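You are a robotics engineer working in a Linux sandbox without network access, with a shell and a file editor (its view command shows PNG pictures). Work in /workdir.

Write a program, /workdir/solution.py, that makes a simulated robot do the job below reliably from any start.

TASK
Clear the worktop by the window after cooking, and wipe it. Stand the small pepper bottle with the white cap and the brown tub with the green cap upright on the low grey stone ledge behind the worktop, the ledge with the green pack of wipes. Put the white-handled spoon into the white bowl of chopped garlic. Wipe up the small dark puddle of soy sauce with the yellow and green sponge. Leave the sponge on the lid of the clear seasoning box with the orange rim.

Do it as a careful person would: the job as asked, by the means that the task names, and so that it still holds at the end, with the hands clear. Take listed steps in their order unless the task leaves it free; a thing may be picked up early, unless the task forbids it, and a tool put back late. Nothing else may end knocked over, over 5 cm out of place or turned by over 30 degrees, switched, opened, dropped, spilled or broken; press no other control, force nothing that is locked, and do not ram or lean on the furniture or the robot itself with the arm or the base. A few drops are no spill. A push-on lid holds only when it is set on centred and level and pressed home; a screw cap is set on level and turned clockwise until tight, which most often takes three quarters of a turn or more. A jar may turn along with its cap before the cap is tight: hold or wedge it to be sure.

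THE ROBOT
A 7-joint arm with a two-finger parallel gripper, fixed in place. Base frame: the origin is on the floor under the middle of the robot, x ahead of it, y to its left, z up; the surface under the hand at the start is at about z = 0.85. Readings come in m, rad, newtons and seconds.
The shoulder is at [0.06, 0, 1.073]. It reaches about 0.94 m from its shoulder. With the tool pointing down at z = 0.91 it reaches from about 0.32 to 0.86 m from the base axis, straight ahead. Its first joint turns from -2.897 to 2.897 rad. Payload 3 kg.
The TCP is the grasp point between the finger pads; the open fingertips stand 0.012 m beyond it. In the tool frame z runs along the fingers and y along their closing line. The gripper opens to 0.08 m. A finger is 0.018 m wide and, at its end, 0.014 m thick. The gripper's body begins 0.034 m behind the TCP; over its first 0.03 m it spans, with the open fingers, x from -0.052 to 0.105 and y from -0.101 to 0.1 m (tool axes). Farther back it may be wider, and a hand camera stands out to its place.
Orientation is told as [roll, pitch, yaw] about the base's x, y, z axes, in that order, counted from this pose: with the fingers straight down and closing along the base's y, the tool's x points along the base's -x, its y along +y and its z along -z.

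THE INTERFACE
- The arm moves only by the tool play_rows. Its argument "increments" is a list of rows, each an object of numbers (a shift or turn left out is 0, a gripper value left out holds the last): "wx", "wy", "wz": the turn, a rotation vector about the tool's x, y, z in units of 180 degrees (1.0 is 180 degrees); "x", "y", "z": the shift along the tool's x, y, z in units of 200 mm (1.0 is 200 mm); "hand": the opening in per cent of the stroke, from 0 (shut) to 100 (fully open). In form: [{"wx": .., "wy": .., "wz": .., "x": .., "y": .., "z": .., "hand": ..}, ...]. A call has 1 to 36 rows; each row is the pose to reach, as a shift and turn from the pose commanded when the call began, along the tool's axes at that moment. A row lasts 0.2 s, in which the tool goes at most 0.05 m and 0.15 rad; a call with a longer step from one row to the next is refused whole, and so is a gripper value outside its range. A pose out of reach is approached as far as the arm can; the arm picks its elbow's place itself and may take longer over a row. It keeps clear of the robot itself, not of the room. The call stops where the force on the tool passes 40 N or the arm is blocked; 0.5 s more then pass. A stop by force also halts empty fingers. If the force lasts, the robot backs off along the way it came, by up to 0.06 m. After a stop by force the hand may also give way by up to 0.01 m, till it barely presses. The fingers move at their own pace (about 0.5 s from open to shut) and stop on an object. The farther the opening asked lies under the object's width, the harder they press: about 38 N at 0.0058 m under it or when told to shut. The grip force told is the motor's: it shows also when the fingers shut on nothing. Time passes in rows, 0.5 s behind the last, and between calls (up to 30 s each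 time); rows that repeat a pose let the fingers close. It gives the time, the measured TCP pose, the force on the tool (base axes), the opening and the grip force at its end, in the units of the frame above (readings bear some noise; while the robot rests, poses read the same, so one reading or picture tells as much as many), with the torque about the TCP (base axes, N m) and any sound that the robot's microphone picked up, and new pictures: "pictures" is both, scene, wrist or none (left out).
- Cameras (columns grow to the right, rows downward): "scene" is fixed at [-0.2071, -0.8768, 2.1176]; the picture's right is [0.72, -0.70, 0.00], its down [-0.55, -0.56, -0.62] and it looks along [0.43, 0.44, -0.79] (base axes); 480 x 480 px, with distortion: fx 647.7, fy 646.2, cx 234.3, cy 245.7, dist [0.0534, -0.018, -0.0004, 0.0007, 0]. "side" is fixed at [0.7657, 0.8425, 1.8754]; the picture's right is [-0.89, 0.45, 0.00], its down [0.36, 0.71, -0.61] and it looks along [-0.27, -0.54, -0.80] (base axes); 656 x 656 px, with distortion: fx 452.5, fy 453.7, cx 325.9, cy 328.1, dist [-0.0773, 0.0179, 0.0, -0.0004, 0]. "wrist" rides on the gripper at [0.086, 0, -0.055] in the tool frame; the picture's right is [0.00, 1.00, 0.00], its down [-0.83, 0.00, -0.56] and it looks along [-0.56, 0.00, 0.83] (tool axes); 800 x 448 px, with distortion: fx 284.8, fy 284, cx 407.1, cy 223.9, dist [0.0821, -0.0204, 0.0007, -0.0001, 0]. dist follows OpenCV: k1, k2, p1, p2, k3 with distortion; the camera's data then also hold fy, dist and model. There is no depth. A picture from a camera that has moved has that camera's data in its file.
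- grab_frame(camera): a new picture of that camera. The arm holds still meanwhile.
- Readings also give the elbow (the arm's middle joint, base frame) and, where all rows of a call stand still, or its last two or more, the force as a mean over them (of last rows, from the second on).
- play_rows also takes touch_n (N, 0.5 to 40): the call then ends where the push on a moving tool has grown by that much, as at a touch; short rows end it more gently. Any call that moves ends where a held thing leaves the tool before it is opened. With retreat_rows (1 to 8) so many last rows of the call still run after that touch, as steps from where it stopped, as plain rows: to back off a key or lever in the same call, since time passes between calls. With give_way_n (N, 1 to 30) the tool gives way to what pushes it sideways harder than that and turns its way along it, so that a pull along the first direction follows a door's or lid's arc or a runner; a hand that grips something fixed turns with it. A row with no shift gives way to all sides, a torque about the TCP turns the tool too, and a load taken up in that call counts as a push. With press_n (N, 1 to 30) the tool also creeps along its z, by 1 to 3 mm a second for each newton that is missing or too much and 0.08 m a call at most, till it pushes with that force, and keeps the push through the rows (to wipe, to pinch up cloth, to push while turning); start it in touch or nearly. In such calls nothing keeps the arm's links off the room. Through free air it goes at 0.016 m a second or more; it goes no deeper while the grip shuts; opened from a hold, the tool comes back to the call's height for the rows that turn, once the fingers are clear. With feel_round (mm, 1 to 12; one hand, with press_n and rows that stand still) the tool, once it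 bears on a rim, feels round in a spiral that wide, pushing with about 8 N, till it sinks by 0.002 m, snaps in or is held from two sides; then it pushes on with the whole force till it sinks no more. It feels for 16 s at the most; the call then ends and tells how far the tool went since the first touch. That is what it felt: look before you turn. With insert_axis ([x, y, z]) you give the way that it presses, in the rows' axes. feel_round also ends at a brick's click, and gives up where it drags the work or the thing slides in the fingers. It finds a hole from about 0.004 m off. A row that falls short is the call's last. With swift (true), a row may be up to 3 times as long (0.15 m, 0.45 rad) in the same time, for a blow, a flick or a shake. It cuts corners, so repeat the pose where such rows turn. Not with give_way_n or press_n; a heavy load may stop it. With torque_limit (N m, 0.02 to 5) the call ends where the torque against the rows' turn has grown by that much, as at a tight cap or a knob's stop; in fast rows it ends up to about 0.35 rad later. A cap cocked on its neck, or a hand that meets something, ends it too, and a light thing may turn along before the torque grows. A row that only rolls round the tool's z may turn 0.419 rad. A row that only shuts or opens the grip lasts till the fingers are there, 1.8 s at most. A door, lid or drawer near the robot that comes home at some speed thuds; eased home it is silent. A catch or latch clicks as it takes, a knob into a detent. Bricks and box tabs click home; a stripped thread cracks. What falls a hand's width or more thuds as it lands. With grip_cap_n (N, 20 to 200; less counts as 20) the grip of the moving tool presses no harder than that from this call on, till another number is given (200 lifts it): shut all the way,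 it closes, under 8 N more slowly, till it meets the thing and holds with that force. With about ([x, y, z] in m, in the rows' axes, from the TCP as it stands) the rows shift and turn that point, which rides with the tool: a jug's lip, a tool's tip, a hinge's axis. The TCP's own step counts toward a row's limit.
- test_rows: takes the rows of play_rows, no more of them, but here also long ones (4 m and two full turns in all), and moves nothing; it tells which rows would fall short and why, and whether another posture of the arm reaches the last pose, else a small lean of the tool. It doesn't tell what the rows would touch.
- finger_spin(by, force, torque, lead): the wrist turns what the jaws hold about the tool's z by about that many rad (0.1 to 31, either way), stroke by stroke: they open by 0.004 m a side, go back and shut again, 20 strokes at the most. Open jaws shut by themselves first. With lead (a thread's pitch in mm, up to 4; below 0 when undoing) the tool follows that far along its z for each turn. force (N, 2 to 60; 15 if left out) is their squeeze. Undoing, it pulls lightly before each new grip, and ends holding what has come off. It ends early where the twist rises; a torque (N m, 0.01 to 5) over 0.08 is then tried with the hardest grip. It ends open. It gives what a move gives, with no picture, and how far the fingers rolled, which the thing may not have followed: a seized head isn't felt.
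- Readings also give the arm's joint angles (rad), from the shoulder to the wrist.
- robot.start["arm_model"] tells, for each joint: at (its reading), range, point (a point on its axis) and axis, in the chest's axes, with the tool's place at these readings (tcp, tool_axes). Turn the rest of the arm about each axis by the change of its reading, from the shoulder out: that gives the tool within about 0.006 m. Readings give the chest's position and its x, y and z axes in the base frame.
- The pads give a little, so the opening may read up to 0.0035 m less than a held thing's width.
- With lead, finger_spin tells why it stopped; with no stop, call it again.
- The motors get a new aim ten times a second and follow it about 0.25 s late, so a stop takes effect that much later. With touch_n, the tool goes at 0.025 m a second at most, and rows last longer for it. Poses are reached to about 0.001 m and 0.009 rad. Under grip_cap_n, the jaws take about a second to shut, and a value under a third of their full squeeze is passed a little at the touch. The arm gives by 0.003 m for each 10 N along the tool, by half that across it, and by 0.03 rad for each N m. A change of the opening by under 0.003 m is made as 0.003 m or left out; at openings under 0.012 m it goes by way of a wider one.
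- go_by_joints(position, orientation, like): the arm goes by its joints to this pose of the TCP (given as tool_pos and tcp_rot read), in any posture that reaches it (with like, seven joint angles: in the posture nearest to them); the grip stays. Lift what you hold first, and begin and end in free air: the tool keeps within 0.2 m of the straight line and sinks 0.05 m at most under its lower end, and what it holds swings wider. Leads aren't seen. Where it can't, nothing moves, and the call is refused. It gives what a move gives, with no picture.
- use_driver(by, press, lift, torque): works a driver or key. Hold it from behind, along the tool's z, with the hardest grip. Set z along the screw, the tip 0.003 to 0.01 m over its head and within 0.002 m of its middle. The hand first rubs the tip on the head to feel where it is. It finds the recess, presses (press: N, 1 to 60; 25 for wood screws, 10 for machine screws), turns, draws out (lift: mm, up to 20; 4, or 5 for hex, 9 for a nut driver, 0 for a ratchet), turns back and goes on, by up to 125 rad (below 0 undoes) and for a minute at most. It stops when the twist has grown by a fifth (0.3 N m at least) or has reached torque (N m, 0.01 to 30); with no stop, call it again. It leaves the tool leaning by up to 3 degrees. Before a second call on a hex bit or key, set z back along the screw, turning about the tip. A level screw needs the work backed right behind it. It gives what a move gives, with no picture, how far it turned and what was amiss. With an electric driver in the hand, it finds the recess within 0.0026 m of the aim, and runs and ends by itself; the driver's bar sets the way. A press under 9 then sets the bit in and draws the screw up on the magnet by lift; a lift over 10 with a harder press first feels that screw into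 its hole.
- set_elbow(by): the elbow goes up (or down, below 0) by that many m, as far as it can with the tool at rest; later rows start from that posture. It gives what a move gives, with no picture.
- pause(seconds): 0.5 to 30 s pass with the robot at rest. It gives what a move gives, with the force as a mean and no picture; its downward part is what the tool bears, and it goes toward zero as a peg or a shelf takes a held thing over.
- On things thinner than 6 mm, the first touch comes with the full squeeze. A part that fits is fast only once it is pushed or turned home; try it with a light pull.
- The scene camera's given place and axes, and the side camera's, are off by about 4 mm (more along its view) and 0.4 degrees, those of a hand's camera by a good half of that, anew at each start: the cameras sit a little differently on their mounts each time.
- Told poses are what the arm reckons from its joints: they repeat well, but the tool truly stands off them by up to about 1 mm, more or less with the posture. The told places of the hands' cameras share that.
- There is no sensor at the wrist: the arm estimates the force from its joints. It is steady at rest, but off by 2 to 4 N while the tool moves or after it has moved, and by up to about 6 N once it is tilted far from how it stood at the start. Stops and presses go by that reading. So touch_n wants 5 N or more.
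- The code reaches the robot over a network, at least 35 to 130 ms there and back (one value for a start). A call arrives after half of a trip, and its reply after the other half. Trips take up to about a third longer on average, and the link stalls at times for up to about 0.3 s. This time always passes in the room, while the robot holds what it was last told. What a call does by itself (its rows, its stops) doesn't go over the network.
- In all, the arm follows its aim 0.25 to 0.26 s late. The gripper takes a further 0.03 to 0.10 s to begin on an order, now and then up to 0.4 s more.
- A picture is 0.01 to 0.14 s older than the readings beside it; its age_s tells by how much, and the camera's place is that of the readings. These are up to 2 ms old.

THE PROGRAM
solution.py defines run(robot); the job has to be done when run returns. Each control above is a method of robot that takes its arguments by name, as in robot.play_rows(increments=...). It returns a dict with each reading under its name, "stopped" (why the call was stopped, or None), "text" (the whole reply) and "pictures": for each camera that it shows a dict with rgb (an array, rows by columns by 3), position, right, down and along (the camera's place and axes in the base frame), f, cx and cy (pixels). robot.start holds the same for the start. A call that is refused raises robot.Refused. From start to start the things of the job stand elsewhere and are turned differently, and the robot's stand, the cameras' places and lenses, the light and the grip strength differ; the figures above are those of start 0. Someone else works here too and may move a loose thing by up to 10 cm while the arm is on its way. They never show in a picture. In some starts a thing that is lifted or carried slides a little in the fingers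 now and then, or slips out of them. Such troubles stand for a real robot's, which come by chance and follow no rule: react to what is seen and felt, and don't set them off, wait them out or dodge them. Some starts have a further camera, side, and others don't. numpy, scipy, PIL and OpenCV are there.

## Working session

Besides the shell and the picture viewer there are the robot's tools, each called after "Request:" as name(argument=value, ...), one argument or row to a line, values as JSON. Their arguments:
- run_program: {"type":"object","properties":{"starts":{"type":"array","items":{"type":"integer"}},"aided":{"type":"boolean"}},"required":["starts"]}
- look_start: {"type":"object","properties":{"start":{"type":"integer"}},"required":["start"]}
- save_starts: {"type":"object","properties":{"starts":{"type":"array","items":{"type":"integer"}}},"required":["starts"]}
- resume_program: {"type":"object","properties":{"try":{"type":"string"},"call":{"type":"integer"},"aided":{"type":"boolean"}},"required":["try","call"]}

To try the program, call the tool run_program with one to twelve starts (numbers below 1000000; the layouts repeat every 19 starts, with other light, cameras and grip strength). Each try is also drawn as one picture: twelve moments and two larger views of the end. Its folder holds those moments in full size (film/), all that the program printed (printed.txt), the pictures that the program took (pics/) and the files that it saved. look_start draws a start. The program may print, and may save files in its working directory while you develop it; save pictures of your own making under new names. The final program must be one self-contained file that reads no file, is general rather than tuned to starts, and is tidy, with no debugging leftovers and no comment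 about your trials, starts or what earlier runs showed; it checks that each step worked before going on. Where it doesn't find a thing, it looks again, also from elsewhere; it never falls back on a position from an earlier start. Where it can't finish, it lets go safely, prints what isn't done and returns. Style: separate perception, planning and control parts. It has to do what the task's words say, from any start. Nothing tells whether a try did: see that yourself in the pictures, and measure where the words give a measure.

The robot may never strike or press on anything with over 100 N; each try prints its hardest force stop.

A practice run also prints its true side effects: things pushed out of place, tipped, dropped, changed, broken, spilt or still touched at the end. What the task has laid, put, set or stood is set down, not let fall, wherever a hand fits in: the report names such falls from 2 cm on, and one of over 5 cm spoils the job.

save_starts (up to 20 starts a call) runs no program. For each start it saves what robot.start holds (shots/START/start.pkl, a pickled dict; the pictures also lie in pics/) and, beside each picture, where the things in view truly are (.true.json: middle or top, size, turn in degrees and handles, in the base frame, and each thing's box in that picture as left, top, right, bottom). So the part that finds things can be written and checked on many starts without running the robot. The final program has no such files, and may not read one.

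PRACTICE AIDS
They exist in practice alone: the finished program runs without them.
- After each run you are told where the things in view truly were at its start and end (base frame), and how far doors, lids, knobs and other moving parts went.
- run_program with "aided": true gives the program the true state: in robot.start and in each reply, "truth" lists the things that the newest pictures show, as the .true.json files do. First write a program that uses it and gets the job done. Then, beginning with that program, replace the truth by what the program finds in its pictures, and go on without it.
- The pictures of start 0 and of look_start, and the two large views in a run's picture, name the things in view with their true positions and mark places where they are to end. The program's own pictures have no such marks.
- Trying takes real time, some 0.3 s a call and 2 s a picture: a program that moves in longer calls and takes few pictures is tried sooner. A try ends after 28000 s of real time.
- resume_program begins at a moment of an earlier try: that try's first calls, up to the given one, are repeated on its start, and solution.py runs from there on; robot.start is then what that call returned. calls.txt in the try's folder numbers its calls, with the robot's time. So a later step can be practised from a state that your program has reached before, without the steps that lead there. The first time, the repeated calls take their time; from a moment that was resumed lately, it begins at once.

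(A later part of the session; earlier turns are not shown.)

```bash
cd /workdir && cat build.sh && cat parts/p0_head.py parts/p1_view.py parts/p2_match.py
```

```text
#!/bin/bash
cd /workdir
cat parts/p*.py > clean.py
if [ "$1" = dev ]; then cat clean.py trace.py > solution.py; else cp clean.py solution.py; fi
python -m py_compile solution.py && wc -l clean.py
"""Clear the worktop by the window and wipe it.

The file has three parts. Perception finds things in pictures by their shape, size and colour and
measures the clutter round them by stereo. Planning chooses grasps, places and strokes that keep the
hand clear. Control moves the arm, and checks every step by grip, force and a new picture.
Lengths are in metres and angles in radians, in the robot's base frame.
"""
from contextlib import suppress
from dataclasses import dataclass, replace
from itertools import takewhile

import cv2
import numpy as np
from scipy import ndimage
from scipy.sparse.csgraph import connected_components
from scipy.spatial import cKDTree
from scipy.spatial.transform import Rotation

WORKTOP = 0.85
LEDGE = WORKTOP + 0.035
LID = WORKTOP + 0.082
TALLEST = WORKTOP + 0.28
STEREO_NOISE = 0.008
CLEAN = 0.07
EVERYWHERE = (np.array([0.1, 0.0]), 0.85)
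UP = np.array([0.0, 0.0, 1.0])


def heading(yaw):
    return np.array([np.cos(yaw), np.sin(yaw)])


def bearing(xy):
    return float(np.arctan2(xy[1], xy[0]))


def wrap(angle, period=2 * np.pi):
    return (angle + period / 2) % period - period / 2


def turned(points, yaw):
    c, s = np.cos(yaw), np.sin(yaw)
    return np.asarray(points) @ np.array([[c, s], [-s, c]])


def at_height(xy, z):
    xy = np.asarray(xy, float)[..., :2]
    return np.concatenate([xy, np.broadcast_to(z, xy.shape[:-1])[..., None]], -1)


def ramp(value, zero, one):
    """Goes from 0 to 1 as the value goes from zero to one."""
    return np.clip((value - zero) / (one - zero), 0.0, 1.0)


def tool_axes(yaw, pitch=0.0, roll=0.0):
    return Rotation.from_euler("xyz", [roll, pitch, yaw]).as_matrix() @ np.diag([-1.0, 1.0, -1.0])


# ======================================================================================== perception

class View:
    """A picture freed of distortion and colour cast, as log brightness, redness and blueness."""

    def __init__(self, picture):
        self.position = np.array(picture["position"], float)
        self.axes = np.array([picture["right"], picture["down"], picture["along"]], float)
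        self.lens = np.array([[picture["f"], 0, picture["cx"]],
                              [0, picture.get("fy", picture["f"]), picture["cy"]], [0, 0, 1.0]])
        rgb = np.asarray(picture["rgb"], np.float32)
        self.size = rgb.shape[1::-1]
        distortion = np.array(picture.get("dist", np.zeros(5)), float)
        maps = cv2.initUndistortRectifyMap(self.lens, distortion, None, self.lens, self.size, cv2.CV_32FC1)
        self.seen = cv2.remap(np.ones(rgb.shape[:2], np.uint8), *maps, cv2.INTER_NEAREST)
        r, g, b = cv2.split(np.log(np.maximum(cv2.remap(rgb, *maps, cv2.INTER_CUBIC,
                                                        borderMode=cv2.BORDER_REPLICATE), 0) + 12))
        colour = cv2.merge([(r + g + b) / 3, r - g, b - g])
        sample = colour[::4, ::4][self.seen[::4, ::4] > 0]
        self.colour = colour - np.median(sample[sample[:, 0] >= np.median(sample[:, 0])], axis=0)

    def project(self, points):
        pixels = (np.asarray(points) - self.position) @ (self.lens @ self.axes).T
        return pixels[..., :2] / np.maximum(pixels[..., 2:], 1e-3)

    def hide(self, points):
        """Takes what lies behind the hull of these points out of the picture."""
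        hull = cv2.convexHull(np.clip(self.project(points), -4000, 4000).astype(np.int32))
        cv2.fillConvexPoly(self.seen, hull, 0)

    def sample(self, points):
        """The colour at points given as rows by columns by 3, and whether each is in sight."""
        pixels = self.project(points).astype(np.float32)
        return (cv2.remap(self.colour, pixels, None, cv2.INTER_LINEAR, borderMode=cv2.BORDER_REPLICATE),
                cv2.remap(self.seen, pixels, None, cv2.INTER_NEAREST))

    def warp(self, grid, z):
        """The level plane at height z seen from above, and the weight of each of its cells."""
        plane = np.column_stack([[grid.cell, 0, 0], [0, grid.cell, 0], at_height(grid.corner, z) - self.position])
        homography = self.lens @ self.axes @ plane
        colour = cv2.warpPerspective(self.colour, homography, grid.size, borderMode=cv2.BORDER_REPLICATE,
                                     flags=cv2.INTER_LINEAR | cv2.WARP_INVERSE_MAP)
        seen = cv2.warpPerspective(self.seen, homography, grid.size, flags=cv2.INTER_NEAREST | cv2.WARP_INVERSE_MAP)
        columns, rows = np.ogrid[:grid.size[0], :grid.size[1]]
        depth = (homography[2, 0] * columns + homography[2, 1] * rows + homography[2, 2]).T
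        offset = (plane[0, 2] + grid.cell * columns) ** 2 + (plane[1, 2] + grid.cell * rows) ** 2
        steepness = plane[2, 2] ** 2 / (plane[2, 2] ** 2 + offset.T)
        weight = cv2.erode(seen, np.ones((5, 5), np.uint8)) * (depth > 0.02) * ramp(steepness, 0.15, 0.7)
        return colour, weight.astype(np.float32)


class Grid:
    """A square of cells on a level plane; columns go along x and rows along y."""

    def __init__(self, centre, reach, cell):
        half = int(reach / cell)
        self.cell = cell
        self.size = (2 * half + 1, 2 * half + 1)
        self.corner = np.asarray(centre, float)[:2] - half * cell

    def place(self, row, column):
        return self.corner + self.cell * np.stack([column, row], -1)

    def index(self, xy):
        return np.moveaxis((np.asarray(xy) - self.corner)[..., ::-1] / self.cell, -1, 0)


def white(light, red, blue):
    return ramp(light, -0.15, 0.2) * ramp(np.hypot(red, blue), 0.22, 0.12)


def cream(light, red, blue):
    return white(light, red, blue) * ramp(blue - red, 0.14, 0.06)


def olive(light, red, blue):
    return ramp(red, 0.0, -0.05) * ramp(red, -0.3, -0.2) * ramp(blue - red, 0.02, -0.05)


def green(light, red, blue):
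    return ramp(red, -0.1, -0.22) * ramp(blue, -0.05, -0.15)


def teal(light, red, blue):
    return ramp(red, -0.04, -0.12) * ramp(blue, -0.16, -0.1)


def orange(light, red, blue):
    return ramp(red, 0.06, 0.22) * ramp(red, 0.8, 0.6) * ramp(blue, -0.28, -0.18)


def not_orange(light, red, blue):
    return 1 - orange(light, red, blue)


def garlic(light, red, blue):
    return 0.5 + 1.5 * ramp(blue, -0.1, -0.2) * ramp(light, -0.4, -0.1)


def outline(length, width, corner, count=160):
    """Points evenly spread round a rectangle with rounded corners."""
    angles = (np.arange(64) + 0.5) * np.pi / 32
    rays = np.stack([np.cos(angles), np.sin(angles)], -1)
    points = np.sign(rays) * [length / 2 - corner, width / 2 - corner] + corner * rays
    points = np.vstack([points, points[:1]])
    way = np.r_[0, np.cumsum(np.linalg.norm(np.diff(points, axis=0), axis=1))]
    steps = np.linspace(0, way[-1], count, endpoint=False)
    return np.stack([np.interp(steps, way, axis) for axis in points.T], -1)


def circle(diameter, count=160):
    return outline(diameter, diameter, diameter / 2, count)


def filled(border):
    return np.concatenate([border * np.sqrt(share) for share in np.linspace(0.05, 0.8, 8)])


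@dataclass(frozen=True, eq=False)
class Shape:
    """How the top of a thing looks from above."""
    name: str
    height: float       # of the top over what the thing stands on
    levels: tuple       # what it may stand on
    border: np.ndarray  # where the top's edge runs
    body: np.ndarray    # the outline of the whole thing
    colours: tuple      # pairs of a colour test and the points that should pass it
    period: float       # the turn after which it looks the same; 0 for round things
    least_score: float


PEPPER = Shape("pepper bottle", 0.109, (WORKTOP, LEDGE), circle(0.039), circle(0.06),
               ((cream, filled(circle(0.039))),), 0, 0.38)
TUB = Shape("tub", 0.093, (WORKTOP, LEDGE), circle(0.047), circle(0.056),
            ((olive, filled(circle(0.047))),), 0, 0.3)
BOWL = Shape("bowl", 0.068, (WORKTOP,), circle(0.157), circle(0.16),
             ((white, circle(0.146)), (garlic, filled(circle(0.13)))), 0, 0.25)
SPONGE = Shape("sponge", 0.032, (WORKTOP, LID), outline(0.09, 0.06, 0.008), outline(0.09, 0.06, 0.008),
               ((green, filled(outline(0.09, 0.06, 0.008))),), np.pi, 0.3)
BOX = Shape("seasoning box", 0.08, (WORKTOP,), outline(0.171, 0.137, 0.042), outline(0.176, 0.141, 0.042),
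            ((orange, outline(0.164, 0.13, 0.04)), (not_orange, outline(0.19, 0.156, 0.05))), np.pi, 0.22)
WIPES = Shape("pack of wipes", 0.055, (LEDGE,), outline(0.21, 0.105, 0.01), outline(0.22, 0.11, 0.01),
              ((teal, outline(0.19, 0.085, 0.01)),), np.pi, 0.25)

# The spoon is described from its grasp point on the handle, with x towards its tip.
SPOON_TIP = 0.15
HANDLE = outline(0.091, 0.017, 0.006, 60) + [-0.0145, 0]
HANDLE[:, 1] *= np.interp(HANDLE[:, 0], [-0.025, 0.031], [1, 0.65])
HANDLE_FACE = np.array([(x, y) for x in np.r_[-0.055:-0.03:0.004, 0.01:0.028:0.004] for y in (-0.003, 0, 0.003)])
SCOOP = circle(0.038, 30) * [1.72, 1] + [0.118, 0]
SPOON = Shape("spoon", 0.007, (LID, WORKTOP + BOWL.height, LEDGE, WORKTOP), HANDLE, np.vstack([HANDLE, SCOOP]),
              ((white, HANDLE_FACE),), 2 * np.pi, 0.4)


@dataclass(frozen=True)
class Sighting:
    point: np.ndarray   # the middle of the top, or the spoon's grasp point
    yaw: float
    score: float
    pitch: float = 0.0  # by which the spoon's tip is lower

    @property
    def xy(self):
        return self.point[:2]

    def place(self, points):
        """Where points of the shape lie."""
        return self.point + Rotation.from_euler("yz", [self.pitch, self.yaw]).apply(at_height(points, 0.0))


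def edge_field(colour, cell):
    """The direction of edges as a doubled angle, of length 1 where they are clear and 0 where there are none."""
    smooth = cv2.GaussianBlur(colour, (0, 0), max(0.7, 0.001 / cell))
    dx, dy = (cv2.Sobel(smooth, -1, *order, scale=1 / (8 * cell)) for order in ((1, 0), (0, 1)))
    gains = np.float32([[1, 2, 2]])
    xx, yy, xy = (cv2.transform(product, gains) for product in (dx * dx, dy * dy, dx * dy))
    strength = xx + yy + 12.0 ** 2
    return [(xx - yy) / strength, 2 * xy / strength]


def evidence(views, grid, z, tests):
    """The edges, the doubt and the outcome of each colour test on a level plane, averaged over the views."""
    weights = np.full(grid.size[::-1], 0.1, np.float32)
    total = np.float32([0, 0] + [0.35] * (1 + len(tests)))[:, None, None] * weights
    for view in views:
        colour, weight = view.warp(grid, z)
        x, y, width, height = cv2.boundingRect((weight > 0).astype(np.uint8))
        if min(width, height) > 2:
            part = np.s_[y:y + height, x:x + width]
            fields = edge_field(colour[part], grid.cell) + [0] + [test(*cv2.split(colour[part])) for test in tests]
            for layer, field in zip(total, fields):
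                layer[part] += field * weight[part]
            weights += weight
    return total / weights


def mean_at(field, offsets, cell, factors=1.0):
    """For every cell, the mean of the field at these offsets from it."""
    cells = np.round(offsets / cell).astype(int)
    half = np.abs(cells).max()
    kernel = np.zeros((2 * half + 1, 2 * half + 1), np.float32)
    np.add.at(kernel, (cells[:, 1] + half, cells[:, 0] + half), factors / len(cells))
    return cv2.filter2D(field, -1, kernel, borderType=cv2.BORDER_CONSTANT)


def score_map(fields, shape, cell, yaw, arcs):
    """How well the shape fits at every cell; each of so many arcs of its border has to show as an edge."""
    border = turned(shape.border, yaw)
    along = np.roll(border, 1, 0) - np.roll(border, -1, 0)
    normal = 2 * np.arctan2(along[:, 0], -along[:, 1])
    score = 1.0
    for points, angles in zip(np.array_split(border, arcs), np.array_split(normal, arcs)):
        edge = sum(mean_at(field, points, cell, factors)
                   for field, factors in zip(fields, (np.cos(angles), np.sin(angles), 1.0)))
        score = score * np.maximum(edge, 0.02) ** (1 / arcs)
    for field, (_, points) in zip(fields[3:], shape.colours):
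        score *= np.clip(mean_at(field, turned(points, yaw), cell), 0, 1)
    return score


def best_matches(views, shape, z, centre, reach, cell, yaws, count=1, arcs=1):
    """The places within reach of the centre where the shape fits best, each with its best turn."""
    grid = Grid(centre, reach + np.linalg.norm(shape.border, axis=1).max() + 0.015, cell)
    fields = evidence(views, grid, z, [test for test, _ in shape.colours])
    scores = np.array([score_map(fields, shape, cell, yaw, arcs) for yaw in yaws])
    best = scores.max(axis=0)
    rows, columns = np.nonzero((best == ndimage.maximum_filter(best, 7)) & (best > 0.005))
    places = grid.place(rows, columns)
    order = [i for i in np.argsort(-best[rows, columns]) if np.linalg.norm(places[i] - centre) <= reach]
    return [Sighting(at_height(places[i], z), yaws[scores[:, rows[i], columns[i]].argmax()], best[rows[i], columns[i]])
            for i in order[:count]]
```

```bash
cd /workdir && cat parts/p3_spoon.py parts/p4_scene.py
```

```text
def spoon_scores(views, poses, blur):
    """How well the spoon's outline and white handle fit the views, for rows of x, y, z, yaw and pitch."""
    rims = [at_height(HANDLE, 0.0), at_height(SCOOP, 0.005)]
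    along = np.concatenate([np.roll(rim, 1, 0) - np.roll(rim, -1, 0) for rim in rims])
    along *= blur / np.linalg.norm(along, axis=1, keepdims=True)
    rim, across = np.concatenate(rims), np.cross(along, UP)
    model = np.concatenate([rim + across, rim - across, rim + along, rim - along, at_height(HANDLE_FACE, 0.003)])
    turns = Rotation.from_euler("yz", poses[:, [4, 3]]).as_matrix()
    points = poses[:, None, :3] + model @ turns.transpose(0, 2, 1)
    cuts = len(rim) * np.arange(1, 5)
    total, weight = 0.07, 0.2
    for view in views:
        colour, seen = view.sample(points)
        outer, inner, ahead, behind, face = np.split(colour, cuts, axis=1)
        over, lengthwise = (((a - b) ** 2).sum(-1) for a, b in ((outer, inner), (ahead, behind)))
        fit = np.hstack([(over - lengthwise) / (over + lengthwise + 0.1 ** 2), white(*np.moveaxis(face, -1, 0))])
        seen = np.hstack([seen[:, :len(rim)], seen[:, cuts[-1]:]])
        total, weight = total + fit * seen, weight + seen
    handle, scoop, face = (part.mean(1) for part in np.split(total / weight, [len(HANDLE), len(rim)], axis=1))
    return (0.65 * handle + 0.35 * scoop) * (0.5 + 0.5 * face)


def fit_spoon(views, guess):
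    """Improves a guess of the spoon's pose by drawing ever more poses like the best ones so far."""
    random = np.random.default_rng(0)
    mean, covariance = np.r_[guess.point, guess.yaw, guess.pitch], np.diag([0.004, 0.004, 0.005, 0.06, 0.13]) ** 2
    for blur in np.geomspace(0.003, 0.0012, 14):
        poses = random.multivariate_normal(mean, covariance, 250)
        best = poses[np.argsort(spoon_scores(views, poses, blur))[-25:]]
        covariance = 0.35 * covariance + 0.65 * (best - mean).T @ (best - mean) / len(best)
        mean = best.mean(axis=0)
    return Sighting(mean[:3], mean[3], spoon_scores(views, mean[None], 0.0015)[0], mean[4])


def fits_on_level(views, shape, centre, reach, z):
    """A few poses of the shape with its top near height z: matched roughly, then fitted closely."""
    if shape is SPOON:
        matches = best_matches(views, shape, z, centre, reach, 0.002, np.arange(48) * np.pi / 24, count=2, arcs=2)
        flipped = [replace(m, point=m.place([2 * HANDLE[:, 0].mean(), 0]), yaw=m.yaw + np.pi) for m in matches]
        return [fit_spoon(views, replace(match, pitch=0.1)) for match in matches + flipped]
    yaws = np.arange(0, shape.period, np.pi / 18) if shape.period else np.zeros(1)
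    spread = np.radians(np.arange(-7.5, 8, 1.5)) if shape.period else np.zeros(1)
    cell = min(0.003, np.ptp(shape.border, axis=0).min() / 20)
    return [fine for rough in best_matches(views, shape, z, centre, reach, cell, yaws, count=3)
            for fine in best_matches(views, shape, z, rough.xy, 0.008, 0.001, rough.yaw + spread, arcs=5)]


def best_fit(fits, shape):
    return max((fit for fit in fits if fit.score >= shape.least_score), key=lambda fit: fit.score, default=None)


def find(views, shape, centre, reach):
    """The thing of this shape within reach of the centre, or None."""
    return best_fit([fit for level in shape.levels
                     for fit in fits_on_level(views, shape, centre, reach, level + shape.height)], shape)


def find_again(views, shape, expected, reach=0.03):
    """The thing near where it is expected, or None."""
    fits = ([fit_spoon(views, expected)] if shape is SPOON
            else fits_on_level(views, shape, expected.xy, reach, expected.point[2]))
    return best_fit([fit for fit in fits if np.linalg.norm(fit.point - expected.point) <= reach], shape)


@dataclass(frozen=True)
class Ledge:
    edge: np.ndarray  # the point of its front edge that lies nearest to the wipes
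    yaw: float        # of the way from that edge onto the ledge


@dataclass(frozen=True)
class Puddle:
    xy: np.ndarray
    cells: np.ndarray


def mosaic(views, grid, z):
    """The mean colour of a level plane over the views, and where it is in sight."""
    colours, weights = zip(*(view.warp(grid, z) for view in views))
    weight = sum(weights)
    return sum(c * w[..., None] for c, w in zip(colours, weights)) / (weight[..., None] + 1e-6), weight > 0.05


def find_ledge(views, wipes):
    """The ledge that the wipes lie on, by the long dark band that its shaded front makes."""
    grid = Grid(wipes.xy, 0.5, 0.003)
    colour, seen = mosaic(views, grid, LEDGE)
    light = np.where(seen, colour[..., 0], np.nan)
    depths = np.arange(-0.26, 0.1, 0.004)
    lines = np.stack(np.meshgrid(depths, np.arange(-0.4, 0.4, 0.005)), -1)
    best, ledge = 0.25, None
    for yaw in bearing(wipes.xy) + np.radians(np.arange(-75, 75)):
        strip = ndimage.map_coordinates(light, grid.index(wipes.xy + turned(lines, yaw)), order=1, cval=np.nan)
        band = np.minimum(strip[:, :-18], strip[:, 18:]) - strip[:, 12:-6]
        share = np.nan_to_num(ramp(band, 0.05, 0.45) * (band < 0.9)).mean(axis=0)
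        if share.max() > best:
            best, ledge = share.max(), Ledge(wipes.xy + (depths[12 + share.argmax()] + 0.012) * heading(yaw), yaw)
    return ledge


def find_puddle(views, centre, reach):
    """The small dark patch that lies flat and alone on the worktop, or None."""
    grid = Grid(centre, reach, 0.002)
    colour, seen = mosaic(views, grid, WORKTOP)
    seen = ndimage.binary_erosion(seen)
    light, red, blue = cv2.split(colour)
    background = cv2.morphologyEx(light, cv2.MORPH_CLOSE, np.ones((45, 45), np.uint8))
    patches, _ = ndimage.label(ndimage.binary_opening(seen & (light < background - 0.4), iterations=3))
    sharpness = np.hypot(*evidence(views, grid, WORKTOP, [])[:2])
    best, puddle = 0.3, None
    for label in np.nonzero(np.abs(np.bincount(patches.ravel()) * grid.cell ** 2 - 0.0035) < 0.003)[0]:
        away = ndimage.distance_transform_edt(patches != label) * grid.cell
        inside, border, ring = away == 0, away == grid.cell, (away > 0.008) & (away < 0.025)
        stone = np.percentile(light[ring], 10)
        tint = np.hypot(np.median(red[inside]) - 0.1, np.median(blue[inside]))
        score = (sharpness[border].mean() * ramp(stone - np.median(light[inside]), 0.1, 0.6)
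                 * ramp(stone, -1.0, -0.6) * ramp(tint, 0.35, 0.2) * seen[away < 0.025].all())
        if score > best:
            cells = grid.place(*np.nonzero(inside))
            best, puddle = score, Puddle(cells.mean(axis=0), cells)
    return puddle


def stain_left(views, puddle):
    """How much darker than the stone round it the worst part of the puddle's place is; None if out of sight."""
    grid = Grid(puddle.xy, 0.08, 0.002)
    colour, seen = mosaic(views, grid, WORKTOP)
    places = grid.place(*np.indices(seen.shape))
    away = cKDTree(puddle.cells).query(places)[0]
    inside, ring = away < 0.004, seen & (away > 0.008) & (away < 0.025)
    if not seen[inside].all():
        return None
    x, y = np.moveaxis(places - puddle.xy, -1, 0)
    terms = np.stack([np.ones_like(x), x, y, x * x, x * y, y * y], -1)
    stone = terms @ np.linalg.lstsq(terms[ring], colour[..., 0][ring], rcond=None)[0]
    return float(ndimage.gaussian_filter(stone - colour[..., 0], 2.5)[inside].max())


def stereo_points(view, others):
    """Points of the scene in one view, from the depth at which the other views match it best."""
    def texture(source):
        light = cv2.pyrDown(source.colour[..., 0] - 0.5 * source.colour[..., 2])
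        return (light - cv2.GaussianBlur(light, (0, 0), 2.5)) * cv2.erode(source.seen, np.ones((9, 9)))[::2, ::2]

    def local(image):
        return cv2.blur(image, (5, 5))

    halve = np.diag([0.5, 0.5, 1.0])
    to_ray = np.linalg.inv(halve @ view.lens @ view.axes)
    own = texture(view)
    own_spread = local(own * own) + 1e-4
    depths = 1 / np.linspace(1 / 0.13, 1 / 0.8, 140)
    first, second = np.zeros((2, len(depths), *own.shape), np.float32)
    for other in others:
        source, to_pixel = texture(other), halve @ other.lens @ other.axes
        for k, depth in enumerate(depths):
            homography = to_pixel @ (to_ray + np.outer(view.position - other.position, [0, 0, 1 / depth]))
            warped = cv2.warpPerspective(source, homography, own.shape[::-1],
                                         flags=cv2.INTER_LINEAR | cv2.WARP_INVERSE_MAP)
            match = local(own * warped) / np.sqrt(own_spread * (local(warped * warped) + 1e-4))
            second[k] = np.maximum(second[k], np.minimum(first[k], match))
            first[k] = np.maximum(first[k], match)
    match = (first + second) / 2
    layer, best = match.argmax(axis=0), match.max(axis=0)
    rival = np.where(np.abs(np.arange(len(depths))[:, None, None] - layer) > 5, match, 0).max(axis=0)
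    rows, columns = np.nonzero((best > 0.75) & (rival < best - 0.12) & (layer > 0) & (layer < len(depths) - 1))
    rays = np.stack([columns, rows, np.ones_like(rows)], -1) @ to_ray.T
    return view.position + rays * depths[layer[rows, columns], None]


def measure_clutter(views):
    """Points on top of whatever stands on the worktop, kept where two views agree on them."""
    clouds = [stereo_points(view, views[max(0, i - 2):i] + views[i + 1:i + 3]) for i, view in enumerate(views)]
    kept = []
    for i, cloud in enumerate(clouds):
        distances = cKDTree(np.concatenate(clouds[:i] + clouds[i + 1:])).query(cloud, k=4, distance_upper_bound=0.01)[0]
        kept.append(cloud[(distances[:, -1] < 0.006) & (cloud[:, 2] > WORKTOP + 0.02)])
    points = np.unique(np.round(np.concatenate(kept) / 0.004), axis=0) * 0.004
    points = points[cKDTree(points).query_ball_point(points, 0.012, return_length=True) >= 10]
    tree = cKDTree(points)
    _, lumps = connected_components(tree.sparse_distance_matrix(tree, 0.009), directed=False)
    points = points[np.bincount(lumps, minlength=1)[lumps] >= 60][::-1]
    tops = points[np.unique(points[:, :2], axis=0, return_index=True)[1]] - STEREO_NOISE * UP
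    tops[tops[:, 2] > WORKTOP + 0.16, 2] = TALLEST  # thin necks of bottles escape the stereo
    return tops[tops[:, 2] > WORKTOP + 0.025]
```

```bash
cd /workdir && cat parts/p5_plan.py
```

```text
class Scene:
    """What is known of the kitchen: the things of the job as solids, and all else as points."""

    def __init__(self):
        self.things = {}
        self.last_seen = {}
        self.clutter = np.zeros((0, 3))
        self.ledge = None
        self.puddle = None

    def solid(self, shape):
        return self.things[shape].place(np.concatenate([shape.body * share for share in (1, 0.75, 0.5, 0.25)]))

    def note(self, shape, sighting):
        self.things[shape] = sighting
        self.last_seen[shape] = sighting.place(shape.body.mean(axis=0))[:2]
        self.add_clutter(np.zeros((0, 3)))

    def add_clutter(self, points):
        self.clutter = np.vstack([self.clutter, points])
        for shape in self.things:
            solid = self.solid(shape)
            away = cKDTree(solid[:, :2]).query(self.clutter[:, :2], distance_upper_bound=0.03)[0]
            self.clutter = self.clutter[(away > 0.018) | (self.clutter[:, 2] > solid[:, 2].max() + 0.03)]

    def obstacles(self, near, reach, without=()):
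        points = np.concatenate([self.clutter] + [self.solid(shape) for shape in self.things if shape not in without])
        return points[np.linalg.norm(points[:, :2] - near[:2], axis=1) < reach]

    def stands_on(self, shape, level):
        return abs(self.things[shape].point[2] - shape.height - level) < 0.012

    def is_on_ledge(self, shape):
        return self.stands_on(shape, LEDGE) and (self.things[shape].xy - self.ledge.edge) @ heading(self.ledge.yaw) > 0.04

    def spoon_is_in_bowl(self):
        spoon, bowl = self.things[SPOON], self.things[BOWL]
        middle, scoop = spoon.place([[0.045, 0], SCOOP.mean(axis=0)]) - bowl.point
        return np.linalg.norm(middle[:2]) < 0.062 and np.linalg.norm(scoop[:2]) < 0.06 and scoop[2] < -0.005

    def sponge_is_on_lid(self):
        return self.stands_on(SPONGE, LID) and np.linalg.norm(self.things[SPONGE].xy - self.things[BOX].xy) < 0.03


# ========================================================================================== planning

CRUISE = TALLEST + 0.035   # the empty hand passes over everything at this height
NEAREST, FARTHEST = 0.33, 0.84
WRIST_MIDDLE = 0.78        # the tool's yaw from the arm's bearing with the last joint in mid range
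FULL_OPENING = 0.08
SPOON_SLOPE = np.radians(19)
YAWS = np.arange(24) * np.pi / 12


class Setback(Exception):
    """A step cannot go on as planned."""


class Missing(Setback):
    """Something that a step needs is nowhere to be seen."""


@dataclass(frozen=True)
class Pose:
    position: np.ndarray
    yaw: float
    pitch: float = 0.0

    @property
    def axes(self):
        return tool_axes(self.yaw, self.pitch)

    @property
    def twist(self):
        """How far the wrist is turned from the middle of its range."""
        return wrap(self.yaw - bearing(self.position) - WRIST_MIDDLE)

    def at(self, z):
        return replace(self, position=at_height(self.position, z))

    def raised(self, by):
        return self.at(self.position[2] + by)


@dataclass(frozen=True)
class Grip:
    """How a thing is held."""
    depth: float    # of the tool's point under the thing's top
    opening: float  # to come and go with
    closing: float
    widths: tuple   # the least and most that the fingers read while they hold it


GRIPS = {PEPPER: Grip(0.028, FULL_OPENING, 0.0, (0.03, 0.066)),
         TUB: Grip(0.028, FULL_OPENING, 0.0, (0.038, 0.06)),
         SPOON: Grip(-0.007, 0.036, 0.0, (0.006, 0.022)),
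         SPONGE: Grip(0.009, FULL_OPENING, 0.037, (0.03, 0.066))}


@dataclass(frozen=True)
class Load:
    """The thing in the hand."""
    shape: Shape
    taken: Sighting
    grasp: Pose

    @property
    def points(self):
        """Its top and bottom outlines in the tool's axes."""
        top = self.taken.place(self.shape.body)
        return (np.vstack([top, top - self.shape.height * UP]) - self.grasp.position) @ self.grasp.axes

    def block(self, slide=0.0):
        low, high = self.points.min(axis=0), self.points.max(axis=0)
        return low[0], high[0], low[1], high[1], high[2] + slide

    def sighting(self, pose):
        """Where it is with the hand at this pose."""
        turn = pose.axes @ self.grasp.axes.T
        tip = turn @ (self.taken.place([1.0, 0.0]) - self.taken.point)
        return Sighting(pose.position + turn @ (self.taken.point - self.grasp.position), bearing(tip), 0.0,
                        -np.arcsin(tip[2]))


def hand_blocks(opening):
    """The body, knuckles and fingers: the span in the tool's x and y, and the z at which each ends."""
    half = opening / 2
    return [(-0.052, 0.105, -0.101, 0.101, -0.034),
            (-0.012, 0.012, -half - 0.032, half + 0.032, -0.016),
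            (-0.009, 0.009, -half - 0.015, half + 0.015, 0.012)]


def gaps(points, pose, blocks):
    """The distance of each point from the blocks and the way that they came; below 0 inside."""
    x, y, z = ((points - pose.position) @ pose.axes).T
    result = np.full(len(points), 1.0)
    for x_from, x_to, y_from, y_to, z_end in blocks:
        beyond = np.stack([np.maximum(x_from - x, x - x_to), np.maximum(y_from - y, y - y_to), z - z_end])
        result = np.minimum(result, np.linalg.norm(np.maximum(beyond, 0), axis=0) + np.minimum(beyond.max(axis=0), 0))
    return result


def clearance(points, pose, blocks):
    return gaps(points, pose, blocks).min(initial=1.0)


def merit(points, pose, blocks):
    """Room for the hand counts most, up to what is ample; then a wrist and a reach well within their range."""
    strain = 0.001 * pose.twist ** 2 + 0.1 * max(0.0, abs(pose.twist) - 2.3)
    stretch = 0.2 * max(0.0, np.linalg.norm(pose.position[:2]) - 0.78)
    return min(clearance(points, pose, blocks), 0.025) - strain - stretch


def best_pose(poses, points, blocks, bonus=lambda pose: 0.0):
    pose = max(poses, key=lambda pose: merit(points, pose, blocks) + bonus(pose), default=None)
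    if pose is None or clearance(points, pose, blocks) < -0.006:
        raise Setback("there is no room for the hand")
    return pose


def route(start, goal, step):
    """Poses one step apart on the straight way, bent round the robot where it would pass too near."""
    shares = np.linspace(0, 1, 200)
    line = start.position + np.outer(shares, goal.position - start.position)
    radius = np.linalg.norm(line[:, :2], axis=1, keepdims=True)
    line[:, :2] *= np.maximum(1, min(NEAREST, radius[0, 0], radius[-1, 0]) / radius)
    turn = bearing(goal.position) + goal.twist - bearing(start.position) - start.twist
    tilt = goal.pitch - start.pitch
    effort = np.maximum(np.linalg.norm(np.diff(line, axis=0), axis=1) / step, np.hypot(turn, tilt) / 0.12 / 199)
    effort = np.r_[0, np.cumsum(effort + 1e-9)]
    stops = np.interp(np.linspace(0, effort[-1], int(np.ceil(effort[-1])) + 1)[1:], effort, shares)
    return [Pose(np.array([np.interp(share, shares, axis) for axis in line.T]),
                 start.yaw + share * turn, start.pitch + share * tilt) for share in stops]


def plan_carrying_height(scene, load, start, goal):
    """The lowest height at which the hand and its load pass clear of everything on the way."""
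    blocks = hand_blocks(GRIPS[load.shape].widths[1]) + [load.block(slide=0.02)]
    z = max(start.position[2], goal.position[2], load.grasp.position[2] + 0.03)
    for pose in [start] + route(start.at(z), goal.at(z), 0.015):
        points = scene.obstacles(pose.position, 0.2)
        while clearance(points, pose.at(z), blocks) < 0.012 and z < CRUISE + 0.12:
            z += 0.01
    return z


def within_reach(xy):
    radius = np.linalg.norm(xy)
    return xy * np.clip(radius, NEAREST, FARTHEST - 0.04) / radius


def plan_sweep(again):
    """Viewpoints over all the worktop; a further sweep looks from other places and turned aside."""
    radius, z, aside = ((0.33, 1.27, 0.0), (0.34, 1.29, 0.5), (0.33, 1.21, -0.5))[again % 3]
    return [Pose(at_height((radius + 0.05 * (k % 2)) * heading(yaw), z), yaw + aside)
            for k, yaw in enumerate(np.linspace(-1.1 - aside, 1.5 - aside, 11))]


def plan_scan(xy, wide):
    """Three viewpoints over a place; the wide ones stand higher and further back."""
    yaw = bearing(xy)
    back, z, aside = (0.11, 1.26, 0.07) if wide else (0.025, CRUISE, 0.05)
    return [Pose(at_height(within_reach(xy + turned(offset, yaw)), z), yaw)
            for offset in ((-back, aside), (0.045 - back, 0), (-back, -aside))]


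def plan_glances(scene, shape, here):
    """Viewpoints from which a thing shows beside what the hand holds, the better ones first."""
    thing = scene.things[shape]
    poses = [Pose(at_height(thing.xy + turned((-0.01, aside), yaw), thing.point[2] + 0.15), yaw)
             for yaw in YAWS[::2] for aside in (-0.09, 0.09)]
    points, blocks = scene.obstacles(thing.xy, 0.3), hand_blocks(FULL_OPENING)
    ahead = heading(scene.ledge.yaw if scene.ledge else bearing(thing.xy))
    poses = [pose for pose in poses if NEAREST < np.linalg.norm(pose.position[:2]) < FARTHEST
             and (pose.position[:2] - thing.xy) @ ahead < 0.03]
    return sorted(poses, key=lambda pose: 0.004 * abs(wrap(pose.yaw - here.yaw)) - merit(points, pose, blocks)
                  + 0.03 * np.linalg.norm(pose.position - here.position))


def plan_grasp(scene, shape, yaw_now=None):
    thing, grip = scene.things[shape], GRIPS[shape]
    z = thing.point[2] - grip.depth
    if shape is SPOON:
        z = next((level + 0.0145 for level in (LID, LEDGE, WORKTOP) if -0.004 < thing.point[2] - level < 0.02), z)
    poses = [Pose(at_height(thing.xy, z), yaw) for yaw in (thing.yaw + np.array([0, np.pi]) if shape.period else YAWS)]
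    points = scene.obstacles(thing.xy, 0.2, without=(shape, BOX) if z > LID and shape.period else (shape,))

    def bonus(pose):
        keeps_yaw = yaw_now is not None and abs(wrap(pose.yaw - yaw_now)) < 0.13
        sees_spoon = shape is SPOON and pose.yaw == thing.yaw
        return 0.003 * keeps_yaw + 0.005 * sees_spoon

    return best_pose(poses, points, hand_blocks(grip.opening), bonus)


def plan_ledge_spot(scene, shape, keep_free=()):
    """Where to stand a bottle: near, with room round it, and out of the way of the hand poses to keep free."""
    radius, grip = shape.body.max(), GRIPS[shape]
    offsets = np.array([(depth, aside) for depth in np.arange(0.075, 0.2, 0.02) for aside in np.arange(-0.28, 0.29, 0.02)])
    spots = at_height(scene.ledge.edge + turned(offsets, scene.ledge.yaw), LEDGE + shape.height)
    points = scene.obstacles(scene.ledge.edge, 0.5, without=(shape,))
    points = points[points[:, 2] > LEDGE + 0.018]
    room = cKDTree(points[:, :2]).query(spots[:, :2])[0] - radius
    for pose in keep_free:
        room = np.minimum(room, gaps(spots, pose, hand_blocks(FULL_OPENING)) - radius + 0.02)
    usable = (room > 0.008) & (np.linalg.norm(spots[:, :2], axis=1) < FARTHEST)
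    poses = [Pose(spot - grip.depth * UP, scene.ledge.yaw + turn)
             for spot in spots[usable] for turn in np.arange(-3, 4) * np.pi / 6]
    nearest = cKDTree(spots[:, :2])

    def bonus(pose):
        distance = np.linalg.norm(pose.position[:2] - scene.things[shape].xy)
        return min(room[nearest.query(pose.position[:2])[1]], 0.035) - 0.03 * distance

    return best_pose(poses, points[points[:, 2] > LEDGE + 0.04], hand_blocks(grip.opening), bonus)


def plan_later_work(scene, shape):
    """The hand poses still to come that a bottle on the ledge must not block."""
    poses = []
    with suppress(Setback):
        if SPOON in scene.things:
            poses.append(plan_grasp(scene, SPOON))
    with suppress(Setback):
        if shape is PEPPER and TUB in scene.things and not scene.is_on_ledge(TUB):
            poses.append(plan_ledge_spot(scene, TUB, poses))
    return poses


def plan_spoon_in_bowl(scene, load):
    """The scoop goes down the far side of the bowl and the handle over the rim, pointing away from the puddle."""
    bowl = scene.things[BOWL]
    flip = wrap(load.grasp.yaw - load.taken.yaw)
    pitch = (SPOON_SLOPE - load.taken.pitch) * np.sign(np.cos(flip))
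    poses = []
    for yaw in YAWS:
        pose = Pose(np.zeros(3), yaw + flip, pitch)
        tip = at_height(bowl.xy + 0.058 * heading(yaw), WORKTOP + 0.03)
        poses.append(replace(pose, position=tip - load.sighting(pose).place([SPOON_TIP, 0])))
    poses = [pose for pose in poses if NEAREST - 0.02 < np.linalg.norm(pose.position[:2]) < FARTHEST]
    points = scene.obstacles(bowl.xy, 0.3, without=(BOWL,))
    tree = cKDTree(points)
    away = bearing((scene.puddle.xy if scene.puddle else 2 * bowl.xy) - bowl.xy)

    def bonus(pose):
        spoon = load.sighting(pose)
        return min(tree.query(spoon.place(HANDLE))[0].min(), 0.03) + 0.012 * np.cos(spoon.yaw - away)

    return best_pose(poses, points, hand_blocks(GRIPS[SPOON].opening), bonus)


def plan_wipe(scene, load):
    """The corners of a path to and fro over the puddle, along the worktop, as long as there is room for."""
    puddle, z = scene.puddle, WORKTOP + SPONGE.height - GRIPS[SPONGE].depth
    across = scene.ledge.yaw if scene.ledge else scene.things[BOX].yaw
    points, blocks = scene.obstacles(puddle.xy, 0.3), hand_blocks(0.045) + [load.block()]

    def pose_at(lane, along, yaw):
        return Pose(at_height(puddle.xy + turned((lane, along), across), z), yaw)

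    def room(along, yaw):
        return min(merit(points, pose_at(lane, along, yaw), blocks) for lane in (-0.01, 0.01))

    def free_length(sign, yaw):
        lengths = sign * np.arange(0.0, 0.075, 0.01)
        return ([0.0] + list(takewhile(lambda along: room(along, yaw) > min(0.008, room(0, yaw)), lengths[1:])))[-1]

    yaw = max(across + YAWS, key=lambda yaw: min(room(0, yaw), 0.012) + 0.004 * abs(np.sin(yaw - across))
              + 0.05 * (free_length(1, yaw) - free_length(-1, yaw)))
    far, near = sorted((free_length(1, yaw), free_length(-1, yaw)), key=abs, reverse=True)
    if abs(far - near) < 0.04 or clearance(points, pose_at(0, 0, yaw), blocks) < -0.006:
        raise Setback("there is no room to wipe")
    corners = [(0, far), (0, near), (0.01, near), (0.01, far), (-0.01, far), (-0.01, near), (0, near), (0, far)]
    return [pose_at(lane, along, yaw) for lane, along in corners]


def plan_sponge_on_lid(scene, yaw_now):
    box = scene.things[BOX]
    position = at_height(box.xy, LID + SPONGE.height - GRIPS[SPONGE].depth)
    return best_pose([Pose(position, yaw) for yaw in YAWS], scene.obstacles(box.xy, 0.2, without=(BOX,)),
                     hand_blocks(FULL_OPENING), lambda pose: -0.002 * abs(wrap(pose.yaw - yaw_now)))
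```

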